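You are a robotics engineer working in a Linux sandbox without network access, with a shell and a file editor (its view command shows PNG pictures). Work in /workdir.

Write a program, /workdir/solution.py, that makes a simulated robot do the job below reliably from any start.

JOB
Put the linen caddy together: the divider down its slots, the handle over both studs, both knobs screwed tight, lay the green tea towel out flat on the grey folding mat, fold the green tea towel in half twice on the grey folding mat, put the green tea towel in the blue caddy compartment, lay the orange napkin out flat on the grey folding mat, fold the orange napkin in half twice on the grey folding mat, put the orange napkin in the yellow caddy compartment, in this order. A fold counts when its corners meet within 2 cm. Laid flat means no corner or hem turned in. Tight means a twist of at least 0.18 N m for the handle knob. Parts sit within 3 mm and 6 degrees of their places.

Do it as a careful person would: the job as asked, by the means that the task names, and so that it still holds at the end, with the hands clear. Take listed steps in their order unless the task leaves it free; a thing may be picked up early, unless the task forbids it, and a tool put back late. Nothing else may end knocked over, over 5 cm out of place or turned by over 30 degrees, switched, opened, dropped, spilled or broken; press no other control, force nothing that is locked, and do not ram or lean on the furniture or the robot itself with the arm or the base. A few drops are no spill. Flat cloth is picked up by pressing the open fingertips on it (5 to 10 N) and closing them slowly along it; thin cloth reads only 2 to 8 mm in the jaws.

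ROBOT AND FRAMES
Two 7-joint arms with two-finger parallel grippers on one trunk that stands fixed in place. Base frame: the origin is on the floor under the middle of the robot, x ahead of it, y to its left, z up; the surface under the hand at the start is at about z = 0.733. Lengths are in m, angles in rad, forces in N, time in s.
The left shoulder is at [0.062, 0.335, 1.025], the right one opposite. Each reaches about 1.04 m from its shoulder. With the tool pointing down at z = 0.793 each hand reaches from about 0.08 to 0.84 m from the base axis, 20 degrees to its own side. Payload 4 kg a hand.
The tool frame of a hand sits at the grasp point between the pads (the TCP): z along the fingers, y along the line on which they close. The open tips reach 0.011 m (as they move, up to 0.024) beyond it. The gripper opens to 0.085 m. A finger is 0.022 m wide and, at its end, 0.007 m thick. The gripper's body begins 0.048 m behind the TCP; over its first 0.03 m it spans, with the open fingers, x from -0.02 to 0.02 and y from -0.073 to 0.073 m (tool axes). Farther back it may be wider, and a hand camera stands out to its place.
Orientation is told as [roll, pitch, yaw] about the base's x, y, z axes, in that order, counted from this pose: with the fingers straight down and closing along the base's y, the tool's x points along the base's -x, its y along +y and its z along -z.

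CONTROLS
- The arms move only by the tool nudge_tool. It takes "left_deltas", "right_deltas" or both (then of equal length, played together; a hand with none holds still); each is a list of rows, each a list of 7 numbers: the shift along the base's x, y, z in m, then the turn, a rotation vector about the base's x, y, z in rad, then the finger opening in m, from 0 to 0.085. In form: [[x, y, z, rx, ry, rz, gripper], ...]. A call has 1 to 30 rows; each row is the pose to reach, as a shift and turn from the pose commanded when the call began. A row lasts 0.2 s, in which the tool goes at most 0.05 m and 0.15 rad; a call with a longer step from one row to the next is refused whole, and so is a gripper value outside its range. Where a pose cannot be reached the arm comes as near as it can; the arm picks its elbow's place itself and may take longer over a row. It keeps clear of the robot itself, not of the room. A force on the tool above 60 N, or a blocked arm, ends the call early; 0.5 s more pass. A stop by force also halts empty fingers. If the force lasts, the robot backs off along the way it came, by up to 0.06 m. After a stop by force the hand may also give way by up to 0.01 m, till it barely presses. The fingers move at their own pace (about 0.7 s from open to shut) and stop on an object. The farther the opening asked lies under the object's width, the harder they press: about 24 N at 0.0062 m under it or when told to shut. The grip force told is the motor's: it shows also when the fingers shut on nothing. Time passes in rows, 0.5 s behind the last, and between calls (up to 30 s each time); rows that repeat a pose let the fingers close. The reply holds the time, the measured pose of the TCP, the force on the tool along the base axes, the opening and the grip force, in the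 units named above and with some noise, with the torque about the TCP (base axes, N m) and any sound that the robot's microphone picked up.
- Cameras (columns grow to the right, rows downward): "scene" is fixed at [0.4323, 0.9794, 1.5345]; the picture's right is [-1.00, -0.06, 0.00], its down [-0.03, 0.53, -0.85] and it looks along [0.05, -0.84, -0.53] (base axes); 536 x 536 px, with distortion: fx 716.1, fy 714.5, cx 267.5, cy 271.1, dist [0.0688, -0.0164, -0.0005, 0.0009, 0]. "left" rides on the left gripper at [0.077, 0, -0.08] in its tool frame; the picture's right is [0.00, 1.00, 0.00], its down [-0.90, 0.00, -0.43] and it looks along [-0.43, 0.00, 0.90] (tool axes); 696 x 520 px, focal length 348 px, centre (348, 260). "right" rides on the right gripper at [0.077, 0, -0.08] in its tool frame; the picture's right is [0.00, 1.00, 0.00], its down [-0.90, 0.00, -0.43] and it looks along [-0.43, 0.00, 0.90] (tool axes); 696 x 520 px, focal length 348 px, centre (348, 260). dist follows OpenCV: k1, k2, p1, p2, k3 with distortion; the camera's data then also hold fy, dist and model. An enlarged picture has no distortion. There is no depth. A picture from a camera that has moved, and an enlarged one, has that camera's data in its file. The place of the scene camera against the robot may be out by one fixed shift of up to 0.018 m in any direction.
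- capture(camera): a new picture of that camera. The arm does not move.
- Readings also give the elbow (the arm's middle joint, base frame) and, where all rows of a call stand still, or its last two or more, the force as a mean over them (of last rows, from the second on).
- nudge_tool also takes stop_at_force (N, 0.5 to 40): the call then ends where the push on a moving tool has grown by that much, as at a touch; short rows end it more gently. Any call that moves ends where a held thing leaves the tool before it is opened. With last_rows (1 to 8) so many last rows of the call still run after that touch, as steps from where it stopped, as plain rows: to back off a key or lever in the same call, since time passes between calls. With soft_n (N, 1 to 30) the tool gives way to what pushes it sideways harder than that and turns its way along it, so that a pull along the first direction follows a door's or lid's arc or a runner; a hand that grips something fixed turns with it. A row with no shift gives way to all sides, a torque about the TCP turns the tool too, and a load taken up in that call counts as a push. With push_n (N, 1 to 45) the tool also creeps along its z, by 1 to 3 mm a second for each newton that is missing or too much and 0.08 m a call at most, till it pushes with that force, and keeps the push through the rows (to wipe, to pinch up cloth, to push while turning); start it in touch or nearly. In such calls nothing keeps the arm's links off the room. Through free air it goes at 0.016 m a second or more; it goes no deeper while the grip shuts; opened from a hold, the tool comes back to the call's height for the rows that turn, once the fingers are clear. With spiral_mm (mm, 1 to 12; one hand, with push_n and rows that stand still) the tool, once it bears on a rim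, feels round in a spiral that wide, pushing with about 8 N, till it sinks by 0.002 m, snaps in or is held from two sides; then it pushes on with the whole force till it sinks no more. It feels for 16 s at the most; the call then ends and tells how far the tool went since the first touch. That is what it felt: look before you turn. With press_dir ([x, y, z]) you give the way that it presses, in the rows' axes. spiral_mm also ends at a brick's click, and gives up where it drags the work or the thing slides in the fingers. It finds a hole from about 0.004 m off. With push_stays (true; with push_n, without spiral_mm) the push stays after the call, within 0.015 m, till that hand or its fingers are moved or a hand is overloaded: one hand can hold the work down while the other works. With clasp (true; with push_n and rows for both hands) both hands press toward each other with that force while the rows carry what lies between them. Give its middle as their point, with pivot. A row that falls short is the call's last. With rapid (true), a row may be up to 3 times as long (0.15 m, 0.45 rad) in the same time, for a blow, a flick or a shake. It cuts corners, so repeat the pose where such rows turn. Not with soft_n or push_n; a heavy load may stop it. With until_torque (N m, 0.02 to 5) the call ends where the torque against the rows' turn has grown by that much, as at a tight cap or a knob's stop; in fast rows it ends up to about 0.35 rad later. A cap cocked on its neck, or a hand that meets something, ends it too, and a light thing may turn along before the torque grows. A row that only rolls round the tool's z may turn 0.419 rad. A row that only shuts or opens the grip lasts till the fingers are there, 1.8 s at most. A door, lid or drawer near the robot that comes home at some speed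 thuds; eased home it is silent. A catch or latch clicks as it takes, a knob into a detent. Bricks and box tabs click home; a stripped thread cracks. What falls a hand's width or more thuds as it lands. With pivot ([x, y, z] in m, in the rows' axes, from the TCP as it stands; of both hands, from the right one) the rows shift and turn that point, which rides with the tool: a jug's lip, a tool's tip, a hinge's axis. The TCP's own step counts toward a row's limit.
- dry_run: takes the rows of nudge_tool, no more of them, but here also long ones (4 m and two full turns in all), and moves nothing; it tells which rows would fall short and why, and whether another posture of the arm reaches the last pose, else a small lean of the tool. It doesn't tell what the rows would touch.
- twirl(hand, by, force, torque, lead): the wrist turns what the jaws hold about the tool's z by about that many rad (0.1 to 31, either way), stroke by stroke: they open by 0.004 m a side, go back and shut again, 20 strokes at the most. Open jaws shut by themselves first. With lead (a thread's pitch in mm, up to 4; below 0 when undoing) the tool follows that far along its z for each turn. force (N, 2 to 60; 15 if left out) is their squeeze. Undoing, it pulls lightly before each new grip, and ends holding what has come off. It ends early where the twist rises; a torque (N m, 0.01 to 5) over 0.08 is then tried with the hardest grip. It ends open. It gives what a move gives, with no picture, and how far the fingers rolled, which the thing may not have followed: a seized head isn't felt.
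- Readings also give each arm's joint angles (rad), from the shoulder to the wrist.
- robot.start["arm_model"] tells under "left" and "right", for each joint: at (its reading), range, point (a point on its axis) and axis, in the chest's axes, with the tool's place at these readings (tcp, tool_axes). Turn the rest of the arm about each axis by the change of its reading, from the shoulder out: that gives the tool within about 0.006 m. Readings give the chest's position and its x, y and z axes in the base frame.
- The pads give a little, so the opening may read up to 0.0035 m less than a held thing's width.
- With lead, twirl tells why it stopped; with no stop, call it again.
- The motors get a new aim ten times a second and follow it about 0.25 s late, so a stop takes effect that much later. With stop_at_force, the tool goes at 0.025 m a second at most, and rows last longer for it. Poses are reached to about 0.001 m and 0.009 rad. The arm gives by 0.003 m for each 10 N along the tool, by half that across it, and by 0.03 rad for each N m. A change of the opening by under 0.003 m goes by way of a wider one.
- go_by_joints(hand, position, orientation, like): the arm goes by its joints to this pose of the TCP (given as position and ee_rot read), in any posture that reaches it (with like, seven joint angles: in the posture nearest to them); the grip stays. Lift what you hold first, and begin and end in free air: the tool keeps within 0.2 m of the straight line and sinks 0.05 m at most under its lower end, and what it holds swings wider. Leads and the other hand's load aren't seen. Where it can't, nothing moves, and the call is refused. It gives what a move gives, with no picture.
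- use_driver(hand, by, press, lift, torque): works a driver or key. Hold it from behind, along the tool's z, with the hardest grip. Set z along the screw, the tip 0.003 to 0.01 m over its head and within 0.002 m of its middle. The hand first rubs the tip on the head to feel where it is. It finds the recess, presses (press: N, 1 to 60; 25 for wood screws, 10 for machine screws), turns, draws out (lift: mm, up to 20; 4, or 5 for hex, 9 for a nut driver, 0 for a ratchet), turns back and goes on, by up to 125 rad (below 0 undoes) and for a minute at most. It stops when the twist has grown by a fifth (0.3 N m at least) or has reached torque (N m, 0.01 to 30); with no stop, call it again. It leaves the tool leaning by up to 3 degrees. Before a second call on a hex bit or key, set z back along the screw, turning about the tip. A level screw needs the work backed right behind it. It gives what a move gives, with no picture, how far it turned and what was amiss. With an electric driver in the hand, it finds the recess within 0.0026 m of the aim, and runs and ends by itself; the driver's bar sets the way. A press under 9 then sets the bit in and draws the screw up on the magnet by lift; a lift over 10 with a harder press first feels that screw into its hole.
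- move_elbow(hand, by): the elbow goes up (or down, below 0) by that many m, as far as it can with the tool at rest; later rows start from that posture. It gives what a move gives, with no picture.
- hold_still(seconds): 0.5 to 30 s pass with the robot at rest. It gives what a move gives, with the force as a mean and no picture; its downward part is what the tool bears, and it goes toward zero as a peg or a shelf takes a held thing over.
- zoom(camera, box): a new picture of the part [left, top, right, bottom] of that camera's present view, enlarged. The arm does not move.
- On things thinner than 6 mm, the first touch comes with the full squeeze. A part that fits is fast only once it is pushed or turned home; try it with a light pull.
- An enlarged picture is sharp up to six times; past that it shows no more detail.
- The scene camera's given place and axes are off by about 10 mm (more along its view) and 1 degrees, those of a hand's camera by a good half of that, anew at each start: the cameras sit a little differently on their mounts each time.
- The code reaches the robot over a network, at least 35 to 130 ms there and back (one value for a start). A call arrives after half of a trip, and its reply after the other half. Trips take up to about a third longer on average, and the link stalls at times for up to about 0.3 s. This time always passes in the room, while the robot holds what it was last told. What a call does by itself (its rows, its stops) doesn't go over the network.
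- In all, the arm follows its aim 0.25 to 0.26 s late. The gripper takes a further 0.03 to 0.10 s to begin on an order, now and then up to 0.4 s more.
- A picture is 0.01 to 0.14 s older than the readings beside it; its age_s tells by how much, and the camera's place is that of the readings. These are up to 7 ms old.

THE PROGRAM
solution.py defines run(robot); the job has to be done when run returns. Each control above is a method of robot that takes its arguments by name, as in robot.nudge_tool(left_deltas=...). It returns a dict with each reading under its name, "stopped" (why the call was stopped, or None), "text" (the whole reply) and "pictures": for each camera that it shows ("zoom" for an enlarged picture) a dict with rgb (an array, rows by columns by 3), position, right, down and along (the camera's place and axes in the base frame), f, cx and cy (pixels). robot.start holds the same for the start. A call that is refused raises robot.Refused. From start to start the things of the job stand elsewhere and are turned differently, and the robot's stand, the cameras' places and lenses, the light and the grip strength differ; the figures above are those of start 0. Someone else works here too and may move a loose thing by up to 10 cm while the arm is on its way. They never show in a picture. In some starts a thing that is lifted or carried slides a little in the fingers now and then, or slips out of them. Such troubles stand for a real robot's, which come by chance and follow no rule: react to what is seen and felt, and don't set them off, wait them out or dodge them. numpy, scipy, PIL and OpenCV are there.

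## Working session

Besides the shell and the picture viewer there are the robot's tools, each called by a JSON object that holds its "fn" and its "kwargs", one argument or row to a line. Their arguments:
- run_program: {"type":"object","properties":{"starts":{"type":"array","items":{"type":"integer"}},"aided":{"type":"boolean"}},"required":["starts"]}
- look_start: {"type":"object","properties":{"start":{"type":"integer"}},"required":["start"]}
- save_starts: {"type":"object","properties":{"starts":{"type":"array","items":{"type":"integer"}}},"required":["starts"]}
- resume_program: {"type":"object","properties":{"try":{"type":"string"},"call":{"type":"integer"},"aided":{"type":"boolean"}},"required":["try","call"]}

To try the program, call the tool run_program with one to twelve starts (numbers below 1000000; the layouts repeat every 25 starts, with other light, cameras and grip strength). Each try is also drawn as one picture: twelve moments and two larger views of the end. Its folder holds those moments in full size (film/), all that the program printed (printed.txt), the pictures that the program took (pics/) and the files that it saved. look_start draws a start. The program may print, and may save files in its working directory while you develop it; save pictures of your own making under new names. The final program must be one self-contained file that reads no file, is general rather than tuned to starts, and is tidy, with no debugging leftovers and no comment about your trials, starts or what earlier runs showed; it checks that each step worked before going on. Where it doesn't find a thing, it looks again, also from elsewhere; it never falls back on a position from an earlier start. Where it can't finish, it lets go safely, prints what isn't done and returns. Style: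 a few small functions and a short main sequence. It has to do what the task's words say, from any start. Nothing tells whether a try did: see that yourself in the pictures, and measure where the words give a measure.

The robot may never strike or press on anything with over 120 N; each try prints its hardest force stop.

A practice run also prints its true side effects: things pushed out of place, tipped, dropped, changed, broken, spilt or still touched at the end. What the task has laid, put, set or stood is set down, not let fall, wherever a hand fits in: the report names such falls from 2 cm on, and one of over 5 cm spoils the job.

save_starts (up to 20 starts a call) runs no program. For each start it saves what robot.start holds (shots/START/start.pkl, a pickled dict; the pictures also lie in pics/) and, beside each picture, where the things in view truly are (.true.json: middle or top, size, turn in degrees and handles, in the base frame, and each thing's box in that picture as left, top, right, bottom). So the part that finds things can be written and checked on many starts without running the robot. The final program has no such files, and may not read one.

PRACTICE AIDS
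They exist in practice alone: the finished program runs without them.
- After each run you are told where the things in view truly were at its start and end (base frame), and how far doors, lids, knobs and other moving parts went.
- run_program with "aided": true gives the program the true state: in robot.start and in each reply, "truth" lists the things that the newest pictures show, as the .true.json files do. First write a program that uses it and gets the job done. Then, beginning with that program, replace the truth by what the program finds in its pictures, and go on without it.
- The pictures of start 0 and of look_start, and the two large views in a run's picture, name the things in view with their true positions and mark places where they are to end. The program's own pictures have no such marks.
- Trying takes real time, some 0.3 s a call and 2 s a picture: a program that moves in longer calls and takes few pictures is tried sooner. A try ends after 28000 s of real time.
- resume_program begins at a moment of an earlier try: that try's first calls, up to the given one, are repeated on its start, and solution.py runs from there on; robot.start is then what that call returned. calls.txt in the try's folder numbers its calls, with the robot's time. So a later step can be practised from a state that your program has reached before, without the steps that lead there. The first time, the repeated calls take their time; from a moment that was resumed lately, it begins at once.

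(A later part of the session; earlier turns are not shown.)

```bash
cd /workdir; cat src/a_rig.py src/c_caddy.py | head -c 29000
```

```text
"""Puts the linen caddy together, then lays out, folds and stows the tea towel and the napkin."""
from collections import namedtuple
from itertools import permutations, product

import cv2
import numpy as np
from scipy.ndimage import binary_fill_holes, gaussian_filter1d, maximum_filter1d
from scipy.optimize import least_squares
from scipy.spatial.distance import cdist
from scipy.spatial.transform import Rotation

LEFT, RIGHT = HANDS = "left", "right"
OTHER = {LEFT: RIGHT, RIGHT: LEFT}
SIDE = {LEFT: 1, RIGHT: -1}
SHOULDER = {h: np.array([0.06, 0.33 * SIDE[h], 1.025]) for h in HANDS}
CAMERA_OUT = {LEFT: 1.5 * np.pi, RIGHT: 0.5 * np.pi}  # the yaws that turn each camera away from the other hand
UPPER_ARM, FOREARM, WRIST_TO_TCP, WRIST_NEAREST, WRIST_FARTHEST = 0.42, 0.314, 0.31, 0.27, 0.722
FINGERS_DOWN = np.diag([-1.0, 1.0, -1.0])
CAMERA_PLACE, CAMERA_AXES = np.array([0.077, 0, -0.08]), np.array([[0, 1, 0], [-0.9, 0, -0.43], [-0.43, 0, 0.9]])
# Balls (x, y, z, radius in the tool frame) that cover the hand with its cameras.
HULL = np.array([[0.08, 0, -0.085, 0.025], [0.07, 0.03, -0.15, 0.028], [0.07, -0.03, -0.15, 0.028],
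                 [-0.05, 0.015, -0.13, 0.032], [-0.05, -0.015, -0.13, 0.032], [0, 0.045, -0.06, 0.025],
                 [0, -0.045, -0.06, 0.025], [0, 0, -0.12, 0.048], [0, 0, -0.22, 0.05], [0, 0, -0.31, 0.06],
                 [0, 0.02, 0.005, 0.014], [0, -0.02, 0.005, 0.014]])
OPEN, TIP = 0.085, 0.023
AHEAD, ASIDE, UP = np.eye(3)
MAT_Z, TRAVEL_Z = 0.733, 0.94


class Failed(Exception):
    """A step that did not work."""


def unit(v):
    return np.asarray(v, float) / (np.linalg.norm(v) + 1e-12)


def heading(v):
    return np.arctan2(v[1], v[0])


def wrapped(angle, period=2 * np.pi):
    return (angle + period / 2) % period - period / 2


def toward(angle):
    return np.array([np.cos(angle), np.sin(angle), 0.0])


def at(point, z=0.0):
    return np.array([point[0], point[1], z])


def apart(a, b):
    """The level distance between points."""
    return np.linalg.norm(np.asarray(a)[..., :2] - np.asarray(b)[..., :2], axis=-1)


def between(points, low, high):
    return np.all((points > low)[..., :2] & (points < high)[..., :2], axis=-1)


def retry(times, step, *args):
    for left in reversed(range(times)):
        try:
            return step(*args)
        except Failed as trouble:
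            if not left:
                raise
            print(f"Trying again: {trouble}.")


# ---------------------------------------------------------------- moving

def pose(point, yaw, lean=(0, 0)):
    """x, y, z, the yaw, and the angles by which the fingers point off the vertical toward x and y."""
    return np.array([*point[:3], yaw, lean[0], lean[1]], float)


def shifted(p, by):
    return np.r_[p[:3] + by, p[3:]]


def level(p, z):
    return shifted(p, UP * (z - p[2]))


def axes_of(p):
    return (Rotation.from_rotvec([p[5], -p[4], 0]) * Rotation.from_rotvec([0, 0, p[3]])).as_matrix() @ FINGERS_DOWN


def tip_reach(opening):
    """How far the fingertips reach beyond the TCP."""
    return TIP - 0.012 * (opening / OPEN) ** 3


def on_one_tip(point, yaw, lean, opening, side=1):
    """The pose that has the tip of the finger on this side at the point."""
    p = pose(point, yaw, lean)
    return shifted(p, -axes_of(p) @ [0, side * opening / 2, tip_reach(opening)])


def drawn_back(p, by):
    return shifted(p, -by * axes_of(p)[:, 2])


def hull_of(p):
    return p[:3] + HULL[:, :3] @ axes_of(p).T


def wrist_of(p):
    return p[:3] - WRIST_TO_TCP * axes_of(p)[:, 2]


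def arm_of(hand, p):
    """Points along the arm, with its elbow up."""
    out = wrist_of(p) - SHOULDER[hand]
    along = min((out @ out + UPPER_ARM ** 2 - FOREARM ** 2) / (2 * np.linalg.norm(out)), UPPER_ARM)
    elbow = along * unit(out) + np.sqrt(UPPER_ARM ** 2 - along ** 2) * unit(UP - out * out[2] / (out @ out))
    joints = SHOULDER[hand] + [0 * out, elbow, out, out + 0.15 * axes_of(p)[:, 2]]
    return np.linspace(joints[:-1], joints[1:], 8).reshape(-1, 3)


def gap(left, right):
    """The room between the hands, and between the arms, at these poses."""
    return min((cdist(hull_of(left), hull_of(right)) - HULL[:, 3:] - HULL[:, 3]).min(),
               cdist(arm_of(LEFT, left), arm_of(RIGHT, right)).min() - 0.135)


def reaches(hand, p):
    return WRIST_NEAREST < np.linalg.norm(wrist_of(p) - SHOULDER[hand]) < WRIST_FARTHEST


def reaching(hand, point, yaw, lean=(0, 0), way=None, offset=(0, 0, 0)):
    """The pose that has the point at this offset in the tool frame and leans no more than the arm's reach asks."""
    way = unit((point[:3] - SHOULDER[hand])[:2] if way is None else way[:2])
    for more in [*sorted(np.arange(-1.2, 1.2, 0.02), key=abs), 0]:
        p = pose(point, yaw, np.asarray(lean)[:2] + more * way)
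        p = shifted(p, -axes_of(p) @ offset)
        if reaches(hand, p):
            break
    return p


def wrist_yaw(hand, point, yaw, prefer=np.pi, period=np.pi):
    """Of the yaws a period apart, the one that the wrist allows there and that is nearest the preferred one."""
    low = heading(point[:2] - SHOULDER[hand][:2]) + 0.3
    options = np.arange(low + (yaw - low) % period, low + 2 * np.pi - 0.6, period)
    return options[np.argmin(np.abs(options - prefer))] if len(options) else low


def bent_back(hand, yaw):
    """A pose in free air with the fingers pointing outward, the only way that the wrist bends back and straightens."""
    outward = toward(-0.75 * SIDE[hand])
    return pose(at(SHOULDER[hand] + 0.6 * outward, 0.96), yaw, outward)


class Rig:
    """The robot with its newest readings and its cameras' corrections, moved by absolute poses."""

    def __init__(self, robot):
        self.robot, self.last = robot, robot.start
        self.grip = dict.fromkeys(HANDS, OPEN)
        self.shut = dict.fromkeys(HANDS, 0.0)
        self.mount = dict.fromkeys(HANDS, np.zeros(6))
        self.gains = dict.fromkeys(HANDS, np.ones(3))

    def call(self, name, **args):
        try:
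            self.last = getattr(self.robot, name)(**args)
        except self.robot.Refused as refusal:
            raise Failed(f"the robot refused a move ({refusal})") from refusal
        return self.last

    def read(self, hand, what):
        return np.array(self.last[f"{hand}_{what}"])

    def pose(self, hand):
        point = self.read(hand, "position")
        turn = Rotation.from_euler("xyz", self.read(hand, "ee_rot"))
        fingers = turn.apply(-UP)
        lean = unit(fingers[:2]) * np.arccos(np.clip(-fingers[2], -1, 1))
        yaw = (Rotation.from_rotvec([-lean[1], lean[0], 0]) * turn).as_rotvec()[2]
        about = heading(point - SHOULDER[hand]) + np.pi - SIDE[hand] * sum(self.read(hand, "joint angles")[4::2])
        return pose(point, yaw + 2 * np.pi * np.round((about - yaw) / (2 * np.pi)), lean)

    def move(self, paths, grip=None, speed=0.22, **options):
        """Takes each hand through its poses, the hands in step. True if nothing stopped it."""
        paths = {h: np.vstack([self.pose(h), p]) for h, p in paths.items()}
        steps = np.array([np.diff(p, axis=0) for p in paths.values()])
        turns = np.abs(steps[..., 3]) + np.linalg.norm(steps[..., 4:], axis=-1)
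        rows = np.maximum(np.linalg.norm(steps[..., :3], axis=-1) / (0.2 * speed), turns / 0.14).max(axis=0)
        knots = np.r_[0, np.cumsum(rows + 1e-6)]
        times = np.linspace(0, knots[-1], int(np.ceil(knots[-1])) + 1)
        paths = {h: np.column_stack([np.interp(times, knots, c) for c in p.T]) for h, p in paths.items()}
        if grip is not None:
            self.grip.update(dict.fromkeys(paths, grip))
        for first in range(0, len(times) - 1, 30):
            deltas = {f"{h}_deltas": [self.row(p[first], q, self.grip[h]) for q in p[first + 1:first + 31]]
                      for h, p in paths.items()}
            if self.call("nudge_tool", **deltas, **options)["stopped"]:
                return False
        return True

    @staticmethod
    def row(start, end, opening):
        turn = Rotation.from_matrix(axes_of(end) @ axes_of(start).T).as_rotvec()
        return [float(v) for v in (*(end - start)[:3], *turn, opening)]

    def go(self, paths, grip=None, speed=0.22):
        if not self.move(paths, grip, speed):
            raise Failed(f"a move was cut short ({self.last['stopped']})")

    def travel(self, targets, grip=None, clear=TRAVEL_Z):
        """Up to a clear height, across, and down."""
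        def over(hand, p):
            return reaching(hand, at(p, max(p[2], clear)), p[3], p[4:])
        self.go({h: [over(h, self.pose(h)), over(h, p), p] for h, p in targets.items()}, grip)

    def settle(self, hand, target):
        for _ in range(3):
            error = self.pose(hand) - target
            if np.linalg.norm(error[:2]) < 0.0006 and np.abs(error[2:] * [8, 1, 1, 1]).max() < 0.008:
                return
            self.go({hand: target})

    def lower(self, hand, z, force, speed=0.025):
        """Straight down till the hand bears on something; the height at which it ends."""
        self.move({hand: level(self.pose(hand), z)}, speed=speed, stop_at_force=force)
        return self.pose(hand)[2]

    def drag(self, hand, by, turn=0.0):
        """Presses lightly on what the fingertips touch, takes it along, and lifts off."""
        self.move({hand: self.pose(hand) + np.r_[at(by), turn, 0, 0]}, speed=0.08, push_n=3)
        self.go({hand: drawn_back(self.pose(hand), 0.05)})

    def release(self, hands, opening=0.045, back=0.06):
        self.fingers(hands, opening)
        self.go({hand: drawn_back(self.pose(hand), back) for hand in hands})

    def fingers(self, hands, opening):
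        self.grip.update(dict.fromkeys(hands, opening))
        self.call("nudge_tool", **{f"{h}_deltas": [[0.0] * 6 + [float(opening)]] for h in hands})

    def width(self, hand):
        return self.read(hand, "opening") - self.shut[hand]

    def swing(self, hand, p):
        """Goes by the joints, in free air, and ends in the plain posture: the elbow up and the wrist unwound."""
        way = heading(wrist_of(p) - SHOULDER[hand])
        like = [-SIDE[hand] * way, 0.6, 0, 1.7, 0, 0.5, SIDE[hand] * (way + np.pi - p[3])]
        self.call("go_by_joints", hand=hand, position=p[:3].tolist(), like=[float(q) for q in like],
                  orientation=Rotation.from_matrix(axes_of(p) @ FINGERS_DOWN).as_euler("xyz").tolist())

    def twisted(self, hand):
        return abs(self.read(hand, "joint angles")[2]) > 1.0

    def park(self, hand):
        rest = pose([0.36, 0.46, 1.12] if hand == LEFT else [0.4, -0.56, 1.05], np.clip(self.pose(hand)[3], 1.2, 5.2))
        if self.read(hand, "joint angles")[5] < 0:
            self.travel({hand: bent_back(hand, rest[3])})
        elif np.linalg.norm(self.pose(hand)[:3] - rest[:3]) > 0.02:
            self.travel({hand: rest})
        if apart(self.pose(hand), rest) > 0.02 or self.twisted(hand):
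            self.swing(hand, rest)

    def view(self, hand):
        return View(self.robot.capture(camera=hand)["pictures"][hand], self.mount[hand], self.gains[hand])

    def enlarge(self, hand, view, point, half):
        """The part of the present view that lies within so much of a point, enlarged."""
        radius = view.f * half / ((point - view.eye) @ view.axes[2])
        middle = np.clip(view.pixels(point), radius, np.array(view.rgb.shape[1::-1]) - radius)
        box = [int(v) for v in (*middle - radius, *middle + radius)]
        return View(self.robot.zoom(camera=hand, box=box)["pictures"]["zoom"], self.mount[hand], self.gains[hand])

    def look(self, hand, point, height, yaw, slant=0.23):
        """A picture from this height over the point; with no slant, from straight above it."""
        yaw = wrist_yaw(hand, point, yaw, period=2 * np.pi)
        offset = CAMERA_PLACE + self.mount[hand][:3] @ CAMERA_AXES + [-slant * height, 0, height]
        self.travel({hand: reaching(hand, point, yaw, offset=offset)}, OPEN)
        return self.view(hand)


# ---------------------------------------------------------------- finding the things on the table

Mat, MAT_SIZE = namedtuple("Mat", "low middle high grey"), np.array([0.56, 0.45, 0])
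FLOOR_Z, STUD_Z, STUD_SPAN, SLOT_FROM_END = 0.736, 0.868, 0.234, 0.254
LEAST_TURN = 25  # rad that a knob must have run down its stud before a stiff twist means that it is tight
# Colour, size, the level of its outline on the mat, and the TCP's height to take it, once entered and when seated.
Part = namedtuple("Part", "name colour length width height top take_z enter_z seat_z")
DIVIDER = Part("divider", "red", 0.212, 0.015, 0.056, 0.789, 0.782, 0.893, 0.785)
HANDLE = Part("handle", "mint", 0.264, 0.026, 0.016, 0.749, 0.758, 0.9, 0.875)
KNOB = Part("knob", None, 0.03, 0.03, 0.023, 0.748, 0.760, 0.903, 0.8985)
PROBES = sorted(((along, across) for along in range(-3, 4) for across in (-1, 0, 1)), key=lambda p: np.hypot(*p))
# The x, y and yaw of the views that cover the table.
OVERVIEWS = ((0.44, -0.3, 0.45), (0.6, -0.3, 0.45), (0.55, -0.5, 1.57), (0.52, -0.28, 3.14), (0.55, -0.25, 4.71))


def search(rig, name, find):
    """What find makes of the first overview in which it finds anything."""
    for *point, yaw in OVERVIEWS:
        found = find(rig.look(RIGHT, at(point, MAT_Z), 0.55, yaw))
        if found is not None:
            return found
    raise Failed(f"the {name} is nowhere to be seen")


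def table_plan(view, z):
    return Plan(view, np.array([0.55, -0.3, z]), 0.55, 0.002)


def mat_in(view):
    """The mat: the largest even grey patch. Its colour comes with it."""
    plan = table_plan(view, MAT_Z)
    shade = np.log(plan.rgb + 1)
    dull = plan.seen & (np.ptp(shade, axis=2) < 0.2)
    dull[:, :200] = dull[:, 400:] = dull[:200] = dull[350:] = False
    grey = np.median(plan.rgb[dull], axis=0)
    shade = cv2.blur(shade - np.log(grey + 1), (3, 3))
    even = opened((np.ptp(shade, axis=2) < 0.07) & (np.abs(shade[..., 1] + 0.1) < 0.35), 6)
    for outline in plan.outlines(even)[:1]:
        low, high = np.percentile(outline, [3, 97], axis=0)
        middle = at([low[0] + MAT_SIZE[0] / 2, (low[1] + high[1]) / 2], MAT_Z)  # the far edge may lie in shadow
        border = (plan.seen & ~even)[plan.cells(middle - 0.29 * AHEAD + np.outer(np.linspace(-0.2, 0.2), ASIDE))]
        if between(high - low - MAT_SIZE, [-0.11, -0.02, 0], [0.03, 0.02, 0]) and border.mean() > 0.5:
            return Mat(middle - MAT_SIZE / 2, middle, middle + MAT_SIZE / 2, grey)
    return None


def floor_in(view, colour):
    plan = table_plan(view, FLOOR_Z)
    boxes = [Box(o) for o in plan.outlines(opened(coloured(plan.rgb, colour), 2))[:1]]
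    return boxes[0] if boxes and boxes[0].width > 0.1 else None


def slot_in(view):
    """The middle of the strip between the caddy's two floors and the way along it."""
    blue, yellow = floor_in(view, "blue"), floor_in(view, "yellow")
    if blue is None or yellow is None:
        return None
    ways = [toward(heading(blue.along) + quarter * np.pi / 2) for quarter in range(4)]
    quarter = np.argmax(np.dot(ways, yellow.middle - blue.middle))
    end = blue.middle - ways[quarter] * (blue.width if quarter % 2 else blue.length) / 2
    return end + ways[quarter] * SLOT_FROM_END, np.cross(UP, ways[quarter])


def find_stud(rig, near):
    near = at(near, STUD_Z)
    for height in (0.16, 0.15, 0.19):
        found = spot(rig.look(RIGHT, near, height, 0.5 * np.pi, 0), near, 0.0032, 0.02, by_colour=True)
        if found is not None and apart(found, near) < 0.005:
            return found
        near = near if found is None else found
    raise Failed("a stud is not to be seen")


def find_slot(rig):
    """A view from over the caddy, and the slot's middle and way in it."""
    view = rig.look(RIGHT, search(rig, "caddy", slot_in)[0], 0.38, 0.5 * np.pi, 0.17)
    slot = slot_in(view)
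    if slot is None:
        raise Failed("the caddy is not where it was seen")
    return view, *slot


def stud_places(rig):
    _, middle, along = find_slot(rig)
    return [middle + along * STUD_SPAN * end for end in (-0.5, 0.5)]


def part_in(plan, part, mat, near):
    """The box of the part on the mat or in the caddy that is nearest to a point, or None."""
    if part.colour:
        mask = closed(coloured(plan.rgb, part.colour), 2)
    else:
        value = plan.rgb.max(axis=2)
        around = cv2.medianBlur(np.uint8(np.where(plan.seen, value, 125).clip(0, 255)), int(0.06 / plan.step) * 2 + 1)
        mask = plan.seen & (value < 0.55 * around) & (np.ptp(plan.rgb, axis=2) < 0.25 * value + 6)
        mask = binary_fill_holes(closed(mask, round(0.008 / plan.step)))
    boxes = [Box(o) for o in plan.outlines(opened(mask, round(0.004 / plan.step)))]
    boxes = [b for b in boxes if 0.7 < b.length / part.length < 2.1
             and b.width / b.length > 0.62 * part.width / part.length
             and between(b.middle, mat.low - [0.01, 0.235, 0], mat.high + [0.01, 0.1, 0])]
    return min(boxes, key=lambda b: apart(b.middle, near), default=None)


def holes_in(view, box, within=0.015):
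    return [spot(view, box.middle + box.along * STUD_SPAN * end, 0.0045, within) for end in (-0.5, 0.5)]


def find_part(rig, mat, part):
    return search(rig, part.name, lambda view: part_in(table_plan(view, part.top), part, mat, mat.middle))


def close_look(rig, mat, part, near, along=AHEAD):
    """A view, its plan and the part's box, from right over the part."""
    for _ in range(4):
        yaw = 0.5 * np.pi if part is KNOB else wrist_yaw(RIGHT, near, heading(along), 1.5 * np.pi)
        view = rig.look(RIGHT, near, 0.27, yaw, 0 if part is KNOB else 0.38)
        plan = Plan(view, near, 0.3)
        box = part_in(plan, part, mat, near)
        if box and apart(near, box.middle) < 0.015:
            return view, plan, box
        box = box or find_part(rig, mat, part)
        if part is KNOB and apart(near, box.middle) < 0.01 and spot(view, near, 0.0035, 0.01) is not None:
            return view, plan, box  # upside down, it shines as grey as the mat and shows only its hole
        near, along = box.middle, box.along
    raise Failed(f"the {part.name} is not to be seen from close by")


def calibrate(rig, mat, hand):
    """Finds how the hand's camera sits on its mount from the handle's holes, seen from all round."""
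    box = find_part(rig, mat, HANDLE)
    marks = np.array([box.middle + box.along * STUD_SPAN * end for end in (-0.5, 0.5)])
    rig.park(OTHER[hand])
    aim = min(marks, key=lambda m: apart(m, SHOULDER[hand] + 0.3 * AHEAD)) * 0.4 + box.middle * 0.6
    views, sightings = [], []
    for turn, height in ((0.5, 0.38), (1.7, 0.27), (2.9, 0.4), (4.1, 0.27), (5.3, 0.35)):
        views.append(rig.look(hand, aim, height, heading(aim - SHOULDER[hand]) + turn))
        sightings += [(len(views) - 1, m, views[-1].pixels(p)) for m, p in enumerate(holes_in(views[-1], box, 0.035))
                      if p is not None]
    rig.park(LEFT)
    mount, miss = fit_mount(views, sightings, marks) if len(sightings) > 5 else (None, np.inf)
    if miss > 0.7:
        raise Failed("the handle's holes were not seen well from all round")
    plans = [Plan(view, mat.middle, 0.2, 0.005) for view in views]
    grey = np.median(np.vstack([plan.rgb[plan.seen] for plan in plans]), axis=0)
    rig.mount[hand], rig.gains[hand] = mount, rig.gains[hand] * 125 / grey


# ---------------------------------------------------------------- picking up a part that has fallen

def free_spot(rig, mat):
    """A place that both hands reach, with bare mat round it for a part that points ahead."""
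    plan = Plan(rig.look(RIGHT, mat.middle - 0.1 * AHEAD, 0.55, 0.45), mat.middle, 0.3, 0.005)
    taken = np.abs(np.log((plan.rgb + 1) / 125)).max(axis=2) > 0.4
    taken |= coloured(plan.rgb, HANDLE.colour) | ~between(plan.grid, mat.low, mat.high)
    cost = 20 * cv2.blur(np.float32(taken), (21, 59)) + apart(plan.grid, [0.47, mat.middle[1] + 0.05])
    return plan.grid.reshape(-1, 3)[np.argmin(cost + 20 * (apart(plan.grid, SHOULDER[LEFT]) > 0.73))]


def caddy_frame(studs, part):
    """Points along the caddy's rim and posts, and along the handle if that comes before this part."""
    far, near = (at(stud, 0.765) for stud in studs)
    ahead = np.cross(unit(near - far), UP)
    way = [far + 0.105 * UP, far, far - 0.26 * ahead, near - 0.26 * ahead, near + 0.22 * ahead, far + 0.22 * ahead, far]
    edges = [*zip(way, way[1:]), (near, near + 0.105 * UP), (far + 0.095 * UP, near + 0.095 * UP)]
    return np.vstack([np.linspace(*edge) for edge in edges[:7 + (part is KNOB)]])


def roomiest(mat, frame, points, yaws, opening):
    """Of the poses with the fingertips astride one of the points, the one with most room round it, and that room."""
    def room_at(p):
        balls = np.vstack([hull_of(p), hull_of(p)[-2:] + np.outer([1, -1], axes_of(p)[:, 1]) * (opening / 2 - 0.02)])
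        free = np.minimum(cdist(balls, frame).min(axis=1) - 0.014, mat.high[0] + 0.02 - balls[:, 0])
        return min(*(free - np.r_[HULL[:-2, 3], [0.005] * 4]), 0.012) - 0.008 * np.hypot(*p[4:])
    poses = [reaching(RIGHT, point + 0.011 * abs(lean) * UP, wrist_yaw(RIGHT, point, yaw, yaw % (2 * np.pi)),
                      lean * toward(yaw), offset=tip_reach(opening) * UP)
             for point, yaw, lean in product(points, yaws, np.linspace(-0.5, 0.5, 11))]
    return max(((room_at(p), p) for p in poses), key=lambda option: option[0])


def fetch(rig, mat, part, box, studs):
    """Grips a part as it lies and lifts it out. One that lies too close to a wall is only drawn away from that."""
    frame, opening = caddy_frame(studs, part), min(box.width + 0.022, OPEN)
    points = box.middle + np.outer([0] if part is KNOB else [0, 0.035, -0.035], box.along)
    yaws = heading(box.along) + np.arange(0, 6, np.pi / (6 if part is KNOB else 1))
    room_left, grip = roomiest(mat, frame, points - UP * min(0.03, box.middle[2] - 0.738), yaws, opening)
    if room_left > 0:
        rig.travel({RIGHT: drawn_back(grip, 0.15)}, opening, 0.96)
        rig.move({RIGHT: grip}, stop_at_force=5)
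        rig.fingers([RIGHT], 0)
        if rig.width(RIGHT) > 0.012 and rig.move({RIGHT: drawn_back(grip, 0.15)}, stop_at_force=5):
            return
        rig.release([RIGHT], opening, 0.15)
    press = roomiest(mat, frame, points, yaws, 0)[1]
    rig.travel({RIGHT: drawn_back(press, 0.15)}, 0.001, 0.96)
    rig.move({RIGHT: drawn_back(press, -0.03)}, stop_at_force=2)
    away = at(np.mean(studs, axis=0) - box.middle)
    away -= 0.12 * np.sign(away[0]) * AHEAD if part is KNOB else box.along * (away @ box.along)
    rig.drag(RIGHT, 0.035 * (ASIDE if box.middle[1] > studs[1][1] else unit(away)))
    rig.release([RIGHT], opening, 0.1)
    raise Failed(f"the {part.name} lay too close to a wall")


def put_down(rig, hand, p):
    """Sets the held part down from above this pose; the height at which it bore on the mat."""
    rig.go({hand: shifted(p, 0.06 * UP)}, speed=0.1)
    z = rig.lower(hand, MAT_Z, 10)
    rig.release([hand], min(rig.width(hand) + 0.024, OPEN))
    return z


def roll_over(rig, part, spot):
    """Stands a bar up that lies on its side: the right hand holds it out, and the left takes it by its other sides."""
    meet = at(spot, 0.81)
    right = drawn_back(pose(meet, np.pi, np.pi / 4 * ASIDE), 0.756 - MAT_Z - part.width / 2)
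    left = drawn_back(pose(meet - 0.058 * AHEAD, 0, -np.pi / 4 * ASIDE), part.take_z - MAT_Z - part.height / 2)
    rig.go({RIGHT: pose(at(spot, 0.8), np.pi)})
    rig.lower(RIGHT, 0.756, 8)
    rig.fingers([RIGHT], 0)
    rig.go({RIGHT: [pose(meet, np.pi), right]}, speed=0.1)
    rig.travel({LEFT: drawn_back(left, 0.08)}, part.width + 0.03)
    rig.move({LEFT: left}, stop_at_force=8)
    rig.fingers([LEFT], 0)
    if abs(rig.width(LEFT) - part.width) > 0.005:
        rig.release([LEFT], OPEN)
        put_down(rig, RIGHT, pose(at(spot, 0.756), np.pi))
    else:
        rig.release([RIGHT], OPEN)
        rig.park(RIGHT)
        put_down(rig, LEFT, pose(at(spot - 0.058 * AHEAD, part.take_z - 0.03), 0))
    rig.park(LEFT)


def tumble(rig, box, spot):
    """Gives a knob a quarter turn end over end: it is taken leaning one way, and set down leaning the other."""
    yaw = wrist_yaw(RIGHT, box.middle, heading(box.along) + np.pi / 2, np.pi / 2)
    grip = drawn_back(pose(at(box.middle, MAT_Z + 0.015), yaw, 0.6 * toward(yaw)), 0.016)
    rig.travel({RIGHT: drawn_back(grip, 0.04)}, 0.055)
    rig.move({RIGHT: grip}, stop_at_force=5)
    rig.fingers([RIGHT], 0)
    rig.go({RIGHT: shifted(grip, 0.05 * UP)})
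    put_down(rig, RIGHT, drawn_back(pose(at(spot, MAT_Z), np.pi / 2, (0.6 - np.pi / 2) * ASIDE), 0.016))


def upright(plan, box, part):
    """Whether the part stands as it should. A knob that is upside down shows its dark hole."""
    value, reach = plan.rgb.max(axis=2), apart(plan.grid, box.middle)
    if part is KNOB:
        return box.width > 0.87 * box.length and value[reach < 0.008].min() > 0.5 * np.median(value[reach < 0.012])
    return abs(box.width - part.width) < abs(box.width - part.height)


def restore(rig, mat, part, box, studs):
    """Brings a fallen part to stand on the mat the right way up."""
    spot = free_spot(rig, mat)
    fetch(rig, mat, part, box, studs)
    here, width = rig.pose(RIGHT), rig.width(RIGHT)
    over = pose(at(spot, 0.77), np.pi, here[4:] @ toward(here[3])[:2] * toward(np.pi))
    rig.travel({RIGHT: level(over, 0.96)}, clear=0.96)
    put_down(rig, RIGHT, over)
    if part is not KNOB and abs(width - part.height) < 0.004:
        roll_over(rig, part, spot)
    for _ in range(5 * (part is KNOB)):
        _, plan, box = close_look(rig, mat, part, at(spot, part.top))
        if upright(plan, box, part):
            return
        tumble(rig, box, spot)


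# ---------------------------------------------------------------- putting the caddy together

def knob_yaw(box, post, plan):
    """The yaw that keeps the hand and its camera off the caddy's post and the fingers off dark things."""
    def room(yaw):
        x, y = -toward(yaw), toward(yaw + np.pi / 2)
        corners = box.middle + [0.095 * x, -0.065 * x, 0.06 * y, -0.06 * y, 0.08 * x + 0.04 * y, 0.08 * x - 0.04 * y]
        under = plan.rgb[plan.cells(box.middle + np.outer([-0.035, 0.035], y))].min() / np.median(plan.rgb)
        return min(apart(corners, post).min(), 0.06) + 0.1 * min(under, 0.6) - 0.001 * abs(yaw - np.pi / 2)
    return max(heading(box.middle - SHOULDER[RIGHT]) + np.arange(0.4, 5.9, 0.1), key=room)


def grasp(rig, part):
    rig.fingers([RIGHT], 0)
    if abs(rig.width(RIGHT) - part.width + 0.001) > 0.003:
        rig.fingers([RIGHT], OPEN)
        raise Failed(f"the {part.name} is not in the fingers")


def take_part(rig, mat, part, studs):
    """Picks the part up after a last look from close by. Gives the pose of the grip."""
    box = find_part(rig, mat, part)
    view, plan, box = close_look(rig, mat, part, box.middle, box.along)
    at_caddy = box.middle[1] - max(abs(box.along[1]) * part.length / 2, 0.035) < mat.low[1] - 0.01
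    if at_caddy or not upright(plan, box, part):
        scale = min(max(part.length / box.length, part.width / box.width * (part is KNOB)),
                    (view.eye[2] - KNOB.top) / (view.eye[2] - part.top))  # what seems too large lies higher
        box.middle, box.width = view.eye + (box.middle - view.eye) * scale, box.width * scale
        restore(rig, mat, part, box, studs)
        raise Failed(f"the {part.name} had fallen")
    if part is KNOB:
        yaw = knob_yaw(box, studs[1], plan)
    else:
        holes = holes_in(view, box) if part is HANDLE else [None]
        if all(h is not None for h in holes):
            box.middle, box.along = np.mean(holes, axis=0), unit(holes[1] - holes[0])
        yaw = wrist_yaw(RIGHT, box.middle, heading(box.along), rig.pose(RIGHT)[3])
    grip = reaching(RIGHT, at(box.middle, part.take_z), yaw)
    rig.travel({RIGHT: shifted(grip, 0.045 * UP)}, part.width + 0.024)
    rig.settle(RIGHT, shifted(grip, 0.045 * UP))
    if rig.lower(RIGHT, part.take_z, 8) > part.take_z + 0.004:
        raise Failed(f"the fingers met something on the way to the {part.name}")
    rig.settle(RIGHT, grip)
    grasp(rig, part)
    return rig.pose(RIGHT)


def feel_down(rig, start, z, force):
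    """Lowers the held part to a height, trying a little to each side where it catches. True if it gets there."""
    for probe in PROBES:
        above = shifted(level(start, rig.pose(RIGHT)[2]), axes_of(start) @ np.r_[probe, -3] * [0.0013, 0.001, 0.0013])
        if any(probe):
            rig.go({RIGHT: [level(rig.pose(RIGHT), above[2]), above]}, speed=0.02)
            rig.settle(RIGHT, above)
        if rig.lower(RIGHT, z - 0.003, force, 0.008) < z:
            return True
    return False


def spiral_down(rig, start, z, force):
    """As feel_down, for a part that is held firmly enough to be pressed on."""
    for width in (3, 4):
        if rig.lower(RIGHT, z - 0.003, 2 * force) > z:
   
```

```bash
cd /workdir; awk '/^def spiral_down/{p=1} p' src/c_caddy.py; cat src/z_main.py
```

```text
def spiral_down(rig, start, z, force):
    """As feel_down, for a part that is held firmly enough to be pressed on."""
    for width in (3, 4):
        if rig.lower(RIGHT, z - 0.003, 2 * force) > z:
            rig.call("nudge_tool", right_deltas=[[0.0] * 7] * 2, push_n=8, spiral_mm=width)
        if rig.pose(RIGHT)[2] < z:
            return True
        rig.go({RIGHT: [level(rig.pose(RIGHT), start[2]), start]})
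    return False


def slid_by(rig, over, beside):
    """How far the knob has slid down in the fingers, from a touch on the handle."""
    rig.travel({RIGHT: shifted(over, beside + 0.02 * UP - 0.07 * AHEAD)})
    rig.travel({RIGHT: shifted(over, beside)})
    slid = rig.lower(RIGHT, 0.88, 3, 0.012) - KNOB.take_z - HANDLE.height - HANDLE.seat_z + HANDLE.take_z
    rig.go({RIGHT: shifted(over, beside + slid * UP)})
    return slid if 0.0015 < slid < 0.012 else 0


def seat_part(rig, part, grip, place, yaw, beside=None):
    """Lowers the held part into its place, or else lays it back."""
    over = pose(at(place, 0.92), yaw, grip[4:] @ toward(grip[3])[:2] * toward(yaw))
    if part is KNOB:
        slid = slid_by(rig, over, beside)
        rig.settle(RIGHT, shifted(over, slid * UP))
        seated = (spiral_down(rig, shifted(over, slid * UP), part.enter_z + slid, 1.5)
                  and feel_down(rig, rig.pose(RIGHT), part.seat_z + slid + 0.0025, 4.5))
    else:
        rig.travel({RIGHT: shifted(over, 0.01 * UP)}, clear=0.96)
        rig.settle(RIGHT, over)
        seated = feel_down(rig, over, part.enter_z, 1.5) and feel_down(rig, rig.pose(RIGHT), part.seat_z + 0.011, 4.5)
    if not seated or rig.lower(RIGHT, part.seat_z - 0.008, 6, 0.008) < part.seat_z - 0.003:
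        rig.travel({RIGHT: shifted(grip, 0.03 * UP)}, clear=0.96)
        put_down(rig, RIGHT, shifted(grip, -0.03 * UP))
        raise Failed(f"the {part.name} did not go into its place")
    rig.fingers([RIGHT], part.width + 0.02)


def press_home(rig, part, middle, along):
    """Presses on a bar to both sides of its middle, and feels whether it is right down."""
    top, yaw = MAT_Z + part.height + part.seat_z - part.take_z, rig.pose(RIGHT)[3]
    rig.go({RIGHT: level(rig.pose(RIGHT), top + TIP + 0.015)})
    rig.fingers([RIGHT], 0.001)
    proud = []
    for side in (1, -1, 1):
        above = pose(at(middle + side * along, top + TIP + 0.015), yaw)
        rig.go({RIGHT: [level(rig.pose(RIGHT), above[2]), above]})
        proud.append(rig.lower(RIGHT, top, 10, 0.012) - TIP - top)
    if max(proud[1:]) > 0.002:
        raise Failed(f"the {part.name} is not right down")


def check_divider(rig, mat):
    view, middle, _ = find_slot(rig)
    box = part_in(table_plan(view, DIVIDER.top), DIVIDER, mat, middle)
    if box is None or apart(box.middle, middle) > 0.02:
        raise Failed("the divider is not in its slots")


def fit_bar(rig, mat, part):
    far, near = studs = [find_stud(rig, place) for place in stud_places(rig)]
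    grip = take_part(rig, mat, part, studs)
    middle = (far + near) / 2
    seat_part(rig, part, grip, middle, wrist_yaw(RIGHT, middle, heading(near - far), grip[3]))
    press_home(rig, part, middle, 0.04 * unit(near - far) * (part is HANDLE))
    if part is DIVIDER:
        retry(2, check_divider, rig, mat)


def fit_knob(rig, mat, end):
    studs = stud_places(rig)
    stud = find_stud(rig, studs[end])
    seat_part(rig, KNOB, take_part(rig, mat, KNOB, studs), stud, 2.6, 0.05 * unit(studs[1 - end] - studs[end]))
    rig.settle(RIGHT, pose(at(rig.pose(RIGHT), KNOB.seat_z), 2.6))
    grasp(rig, KNOB)


def tighten(rig):
    """Screws the knob between the fingers down till it is tight. One that binds on the way is backed off."""
    turned = 0
    for _ in range(10):
        reply = rig.call("twirl", hand=RIGHT, by=31, lead=1.0, torque=0.25)
        turned += abs(reply["fingers rolled"])
        if reply["stopped"] and turned < LEAST_TURN:
            turned -= abs(rig.call("twirl", hand=RIGHT, by=-min(turned + 0.1, 6), lead=-1.0)["fingers rolled"])
        elif "torque asked" in (reply["stopped"] or ""):
            return
    raise Failed("a knob does not get tight")


def assemble(rig, mat):
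    for part in (DIVIDER, HANDLE):
        retry(8, fit_bar, rig, mat, part)
    for end in (0, 1):
        retry(8, fit_knob, rig, mat, end)
        tighten(rig)


# ---------------------------------------------------------------- the job

def get_ready(rig):
    """Finds the mat, and calibrates the hands' cameras and fingers."""
    for hand in HANDS:
        rig.park(hand)
    mat = search(rig, "folding mat", mat_in)
    rig.gains[RIGHT] = 125 / mat.grey
    for hand in (RIGHT, LEFT):
        retry(4, calibrate, rig, mat, hand)
    for _ in range(2):
        rig.fingers(HANDS, 0)
    rig.shut = {hand: rig.read(hand, "opening") for hand in HANDS}
    return search(rig, "folding mat", mat_in)


def sized(shape, deep, wide):
    if shape is None or not measures(shape, deep, wide, 0.025):
        raise Failed("the cloth is not neatly folded")
    return shape


def put_away(rig, mat, cloth):
    """Lays the cloth out, folds it twice and stows it. If that does not come out well, it is opened up again."""
    shape = lay_flat(rig, mat, cloth)
    shape = sized(turn_sideways(rig, mat, cloth, fold_hanging(rig, mat, shape)), cloth.width, cloth.length / 2)
    shape = find_cloth(rig, mat, cloth, fold_over(rig, mat, cloth, shape))
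    shape = find_cloth(rig, mat, cloth, turn_back(rig, mat, cloth, shape))
    if not neat(rig, mat, cloth, shape):
        draw_out(rig, mat, cloth, shape.quad()[0].tip + 0.055 * shape.quad()[0].inward)
        raise Failed(f"the corners of the {cloth.name} do not meet")
    floor = find_floor(rig, cloth)
    try:
        stow(rig, mat, shape, floor)
    except Failed as trouble:
        print(f"Trying again: {trouble}.")
        set_down(rig, mat, cloth)
        rig.park(RIGHT)
    shape = packet_in(rig.look(RIGHT, floor.middle, 0.33, 0.5 * np.pi, 0.25), cloth, floor)
    if not still_neat(cloth, shape):
        retry(3, take_out, rig, mat, cloth, floor, shape)
        raise Failed(f"the {cloth.name} did not stay neatly folded")


def stand_clear(rig):
    """Sets down whatever is still held, and takes the hands away."""
    for hand in HANDS:
        if holds(rig, hand):
            rig.lower(hand, MAT_Z + TIP + 0.005, 3)
    rig.release(HANDS)
    for hand in HANDS:
        rig.park(hand)


def run(robot):
    rig, undone = Rig(robot), ["the caddy", f"the {TOWEL.name}", f"the {NAPKIN.name}"]
    try:
        mat = get_ready(rig)
        assemble(rig, mat)
        for cloth in (TOWEL, NAPKIN):
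            undone.pop(0)
            retry(7, put_away, rig, mat, cloth)
        print("The caddy is put together, with the tea towel and the napkin folded in it.")
    except Failed as trouble:
        print(f"Not done: {', '.join(undone)}; {trouble}.")
    try:
        retry(3, stand_clear, rig)
    except Failed as trouble:
        print(f"The hands may not be clear: {trouble}.")
```

```bash
cd /workdir; cat src/e_fold.py; ls runs | tail -15; ls runs/126_214 | head; head -c 600 runs/126_214/calls.txt
```

```text
# ---------------------------------------------------------------- folding and stowing

RIDGE, GAPE = 0.044, 0.084  # the openings to pinch a ridge and to scoop
LAYER = 0.00055  # the least that a layer of cloth reads in the fingers
MEETING = 0.0165  # how close the corners must seem, to be safely within 2 cm
SCOOP_LEAN = {LEFT: 1.08, RIGHT: 1.0}


def ridge_grips(mat, shape):
    """The stances, with their cost, at the two ends of the line across the cloth's middle."""
    near_l, near_r, far_r, far_l = (corner.point for corner in shape.quad())
    across = unit(near_l + far_l - near_r - far_r)
    ends = {LEFT: (near_l + far_l) / 2 - 0.016 * across, RIGHT: (near_r + far_r) / 2 + 0.014 * across}
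    for cost, poses in together({h: stances(h, mat, ends[h], np.cross(across, UP)) for h in HANDS}):
        if min(poses[hand][3] for hand in HANDS) > np.pi:
            yield cost + abs(poses[RIGHT][5]), poses


def fold_hanging(rig, mat, shape):
    """Lifts the cloth by its middle line and draws the hanging halves over the table's edge, which closes them up."""
    def hands(way):
        return {h: [tips_at(h, [edge + ahead, line + SIDE[h] * span / 2], up, 1.5 * np.pi, [-lean, poses[h][5]])
                    for ahead, up, lean in way] for h in HANDS}
    poses, drop, edge = cheapest(ridge_grips(mat, shape)), shape.sides()[1::2].mean() / 2, mat.low[0] - 0.02
    line, span = mat.high[1] - 0.195, apart(*map(tips_of, poses.values()))
    rig.park(RIGHT)
    for hand in HANDS:
        touch_down(rig, hand, poses[hand], RIDGE)
    gather(rig, dict.fromkeys(HANDS, np.zeros(3)), RIDGE, 8)
    for up in (0.02, 0.06):
        rig.go({hand: shifted(poses[hand], up * UP) for hand in HANDS}, speed=0.1)
        check_hold(rig, HANDS)
    out = max(0.15 - edge, -0.09)
    rig.go(hands([(shape.middle[0] - edge, drop + 0.01, 0.45), (out, drop - 0.01, 0.65)]), speed=0.15)
    rig.go(hands([(out, drop - 0.05, 0.65), (-0.02, drop - 0.07, 0.55)]), speed=0.06)
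    rig.go(hands([(0.06, 0.05, 0.45), (drop, 0.03, 0.45), (drop + 0.14, 0.018, 0.45)]), speed=0.12)
    rig.release([LEFT])
    return at([edge + 0.16 + drop / 2, line])


def turn_sideways(rig, mat, cloth, middle):
    """The right hand keeps its end of the fold, the left presses on the cloth, and they give it a quarter turn.

    They end with a pull toward the fold, which draws out what the turn has bunched up.
    """
    def turned(p, part, upright):
        turn = Rotation.from_rotvec(-part * np.pi / 2 * UP)
        aside = np.interp(part, [0, 0.375, 1], [middle[1], goal[1] + 0.045, goal[1] + 0.025])
        point = at([middle[0] + (goal - middle)[0] * part, aside], -0.003 * upright) + turn.apply(tips_of(p) - middle)
        return on_one_tip(point, p[3] - part * np.pi / 2, turn.apply(at(p[4:])) * (1 - upright), 0)
    goal = at([max(0.385, mat.low[0] + 0.055) + cloth.width / 2, -0.08 - cloth.length / 4])
    touch_down(rig, LEFT, tips_at(LEFT, middle + [-0.022, 0.01, 0], -0.005, 1.5 * np.pi, -0.3 * ASIDE), 0.07)
    parts = np.linspace(0, 1, 9)
    paths = {LEFT: [turned(shifted(rig.pose(LEFT), -0.0027 * UP), part, part) for part in parts],
             RIGHT: [turned(rig.pose(RIGHT), part, 0.9 * np.sin(np.pi * part)) for part in parts]}
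    rig.go({hand: [*path, shifted(path[-1], -0.025 * ASIDE)] for hand, path in paths.items()}, speed=0.08)
    return cloth_in(cloth_plan(mat, rig.look(LEFT, at(goal, MAT_Z), 0.42, np.pi, 0.3)), cloth, mat)


def turn_back(rig, mat, cloth, shape):
    goal = at([min(0.5, mat.middle[0] - 0.055), mat.high[1] - 0.015 - cloth.width / 4])
    return slide(rig, mat, shape, goal, np.pi / 2)


def scooping(hand, point, aim, opening=GAPE, roll=0.0, rise=0.0):
    """The pose of a hand that leans far over to point this way, with its lower fingertip at the point."""
    return on_one_tip(point, aim + np.pi / 2 + roll, toward(aim) * (SCOOP_LEAN[hand] - rise), opening)


def scoop(rig, mat, hand, corner, edge, inward):
    """The other hand lifts a corner by a pinch across the fold, so that this one can slip a finger under the edge that
    runs from there. Gives the height at which that fingertip just clears the mat.
    """
    def lifting(up, slack):
        return tips_at(helper, hold + slack * corner.inward, up, held[3], 0.6 * along)

    def under(depth, aside, z):
        return scooping(hand, at(corner.point + depth * across + (gate + aside) * along, z), heading(across) - 0.25)
    helper, along = OTHER[hand], unit(edge)
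    across = unit(corner.inward - along * (corner.inward @ along))
    hold = tips_of(rig.pose(RIGHT)) if hand == LEFT else corner.point + 0.009 * (across + along) + 0.018 * inward
    gate = (hold - corner.point) @ along + 0.042
    if hand == LEFT:
        rig.swing(LEFT, bent_back(LEFT, 1.2))
    approach = (0.08, 0.16) if hand == LEFT else (0, 0.06)
    rig.go({hand: [under(*approach, MAT_Z + 0.07), under(-0.03, 0.06, MAT_Z + 0.025)]}, GAPE)
    z = rig.lower(hand, MAT_Z, 2) - under(0, 0, 0)[2] + 0.002
    rig.go({hand: under(-0.03, 0.06, z)})
    if hand == RIGHT:
        retry(2, pinch, rig, LEFT, cheapest((cost + 0.1 * abs(p[3] - CAMERA_OUT[LEFT]), p)
                                            for cost, p in stances(LEFT, mat, hold, inward, 0, TILT)), inward)
    held = rig.pose(helper)
    rig.go({helper: [lifting(0.02, 0), lifting(0.06, 0.018)]}, speed=0.08)
    rig.go({hand: [under(-0.025, 0, z), under(0.045, 0, z), under(0.05, 0.02, z)]}, speed=0.05)
    rig.go({helper: lifting(0.04, 0), hand: under(0.04, max(0.03, edge @ along / 2 - gate), z)}, speed=0.05)
    return z


def clamp(rig, hand, tip, aim, layers):
    """Brings the upper finger down on the lower one, and checks that all layers are between them."""
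    here = rig.pose(hand)
    rows = [rig.row(here, scooping(hand, tip + 0.003 * UP, aim, o), o) for o in np.linspace(GAPE, 0, 9)[1:]]
    rig.call("nudge_tool", **{f"{hand}_deltas": rows})
    rig.grip[hand] = 0
    if rig.width(hand) < layers * LAYER:
        raise Failed("not all layers are in the fingers")


def fold_over(rig, mat, cloth, shape):
    """Turns the near half onto the far half like a page: the left hand has its open corner, the right the other."""
    def turning(start, end, part):
        reach = (1 - (0.24 if part < 0.5 else -0.1) * np.sin(2 * np.pi * part)) * np.exp(1j * np.pi * part)
        return (start + end) / 2 + (start - end) / 2 * reach.real + (apart(start, end) / 2 - 0.024) * reach.imag * UP
    near_l, near_r, far_r, far_l = shape.quad()
    left = unit(near_l.point - near_r.point)
    ahead, aim = np.cross(left, UP), heading(-left) + 0.3
    z = scoop(rig, mat, LEFT, near_r, near_l.point - near_r.point, left)
    start = at(near_l.point + 0.02 * ahead - 0.036 * left, z)
    end = far_l.point + (cloth.spring - 0.035) * ahead - 0.035 * left
    rig.go({LEFT: scooping(LEFT, start + 0.016 * ahead + 0.008 * left, aim + 1),
            RIGHT: shifted(rig.pose(RIGHT), -0.015 * UP - 0.006 * left)}, speed=0.05)
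    rig.go({LEFT: [scooping(LEFT, start + (0.016 * ahead + 0.008 * left) * rest, aim + rest)
                   for rest in (0.8, 0.6, 0.4, 0.2, 0)]})
    clamp(rig, LEFT, start, aim, 2)
    rig.go({LEFT: [scooping(LEFT, start + 0.003 * UP, aim, 0, rise=rise) for rise in (0.8, 0)]})  # uncurls the tip
    held, parts = rig.pose(RIGHT), np.linspace(0, 1, 17)[1:]
    spine = at(tips_of(held), MAT_Z + 0.012), at(far_r.point - 0.024 * ahead + 0.022 * left, MAT_Z + 0.012)
    rig.go({LEFT: [scooping(LEFT, turning(at(start, MAT_Z + 0.016), at(end, MAT_Z + 0.016), part), aim - 0.47 * part,
                            0, np.pi * part) for part in parts],
            RIGHT: [on_one_tip(turning(*spine, part), held[3] - np.pi * part, held[4:], 0) for part in parts]},
           speed=0.08)
    here = rig.pose(LEFT)
    rig.go({LEFT: shifted(here, 0.012 * axes_of(here)[:, 1])}, 0.024, speed=0.03)
    rig.go({LEFT: [shifted(rig.pose(LEFT), 0.045 * left + up * UP) for up in (0.003, 0.06)]}, speed=0.08)
    rig.release([RIGHT], 0.012)
    return shape.middle + 0.07 * ahead


def find_floor(rig, cloth):
    floor = search(rig, f"{cloth.floor} compartment", lambda view: floor_in(view, cloth.floor))
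    return floor_in(rig.look(RIGHT, floor.middle, 0.38, 0.5 * np.pi, 0.1), cloth.floor) or floor


def over_floor(mat, floor, aside):
    """A point of a compartment that keeps the hand's camera, or a wrist that has to lean, off the handle."""
    point = floor.middle + aside * ASIDE
    return point + AHEAD * (-0.012 if point[0] < mat.middle[0] else 0.003 + 0.08 * tips_at(RIGHT, point, 0, np.pi)[4])


def stow(rig, mat, shape, floor):
    """Takes the packet by its spine and draws it over the caddy's rim, so that it settles flat in its compartment."""
    _, near, far, _ = shape.quad()
    end = over_floor(mat, floor, -0.044)
    aim = heading(far.point - near.point) + np.pi / 2
    z = scoop(rig, mat, RIGHT, far, near.point - far.point, toward(aim))
    tip = at(0.47 * near.point + 0.53 * far.point + 0.032 * toward(aim), z)
    rig.go({LEFT: shifted(rig.pose(LEFT), -0.018 * UP)}, speed=0.05)
    rig.release([LEFT])
    rig.park(LEFT)
    rig.go({RIGHT: scooping(RIGHT, tip, aim)}, speed=0.05)
    clamp(rig, RIGHT, tip, aim, 4)
    run = at(end + 0.3 * ASIDE - tip)
    trails = [(part, np.pi / 2 + share * (heading(-run) - np.pi / 2)) for part, share in ((0.35, 0.7), (1, 0.9))]
    rig.go({RIGHT: [tips_at(RIGHT, tip + run * part, 0.01 + 0.015 * part, way + np.pi / 2, (1 - part / 2) * toward(way))
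                    for part, way in trails]}, speed=0.08)
    way = ((0.24, 0.06), (0.2, 0.08), (0.12, 0.07), (0.05, 0.045), (0, 0.016))
    rig.go({RIGHT: [tips_at(RIGHT, end + ASIDE * back, up, np.pi) for back, up in way]}, speed=0.1)
    rig.release([RIGHT], 0.03)


def packet_in(view, cloth, floor):
    """The shape of what hides a compartment's floor."""
    plan = Plan(view, floor.middle + 0.006 * UP, 0.14, 0.0005)
    places = np.abs((plan.grid - floor.middle) @ np.transpose([floor.along, np.cross(UP, floor.along)]))
    inside = np.all(places < np.array([floor.length, floor.width]) / 2 - 0.003, axis=2)
    shape = shape_in(plan, opened(~coloured(plan.rgb, cloth.floor) & inside, 6))
    if shape is None:
        raise Failed(f"the {cloth.name} is not in its compartment")
    return shape


def neat(rig, mat, cloth, shape):
    """Whether a folded cloth has the size that it should, and its four corners meet."""
    corner = shape.quad()[0]
    return (measures(shape, cloth.length / 2, cloth.width / 2, 0.012)
            and spread(*corner_in(close_up(rig, mat, corner), mat, cloth, corner)) < MEETING)


def still_neat(cloth, shape):
    """The same for a cloth in its compartment."""
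    return (measures(shape, cloth.length / 2, cloth.width / 2, 0.03)
            and spread(shape, shape.corner_near(shape.quad()[0]), steps_in(shape, cloth)) < MEETING)


def take_out(rig, mat, cloth, floor, shape):
    aside = np.clip(shape.middle[1] - floor.middle[1], -0.06, 0.06)
    pinch(rig, RIGHT, tips_at(RIGHT, over_floor(mat, floor, aside + 0.018), 0, np.pi), ASIDE, 0.036)
    trail(rig, mat, cloth, RIGHT)
125_start209
125_start210
125_start211
126_start212
126_start213
126_start214
126_start215
126_start216
126_start217
126_start218
126_start219
126_start220
126_start221
126_start222
126_start223ls: cannot access 'runs/126_214': No such file or directory
head: cannot open 'runs/126_214/calls.txt' for reading: No such file or directory
```

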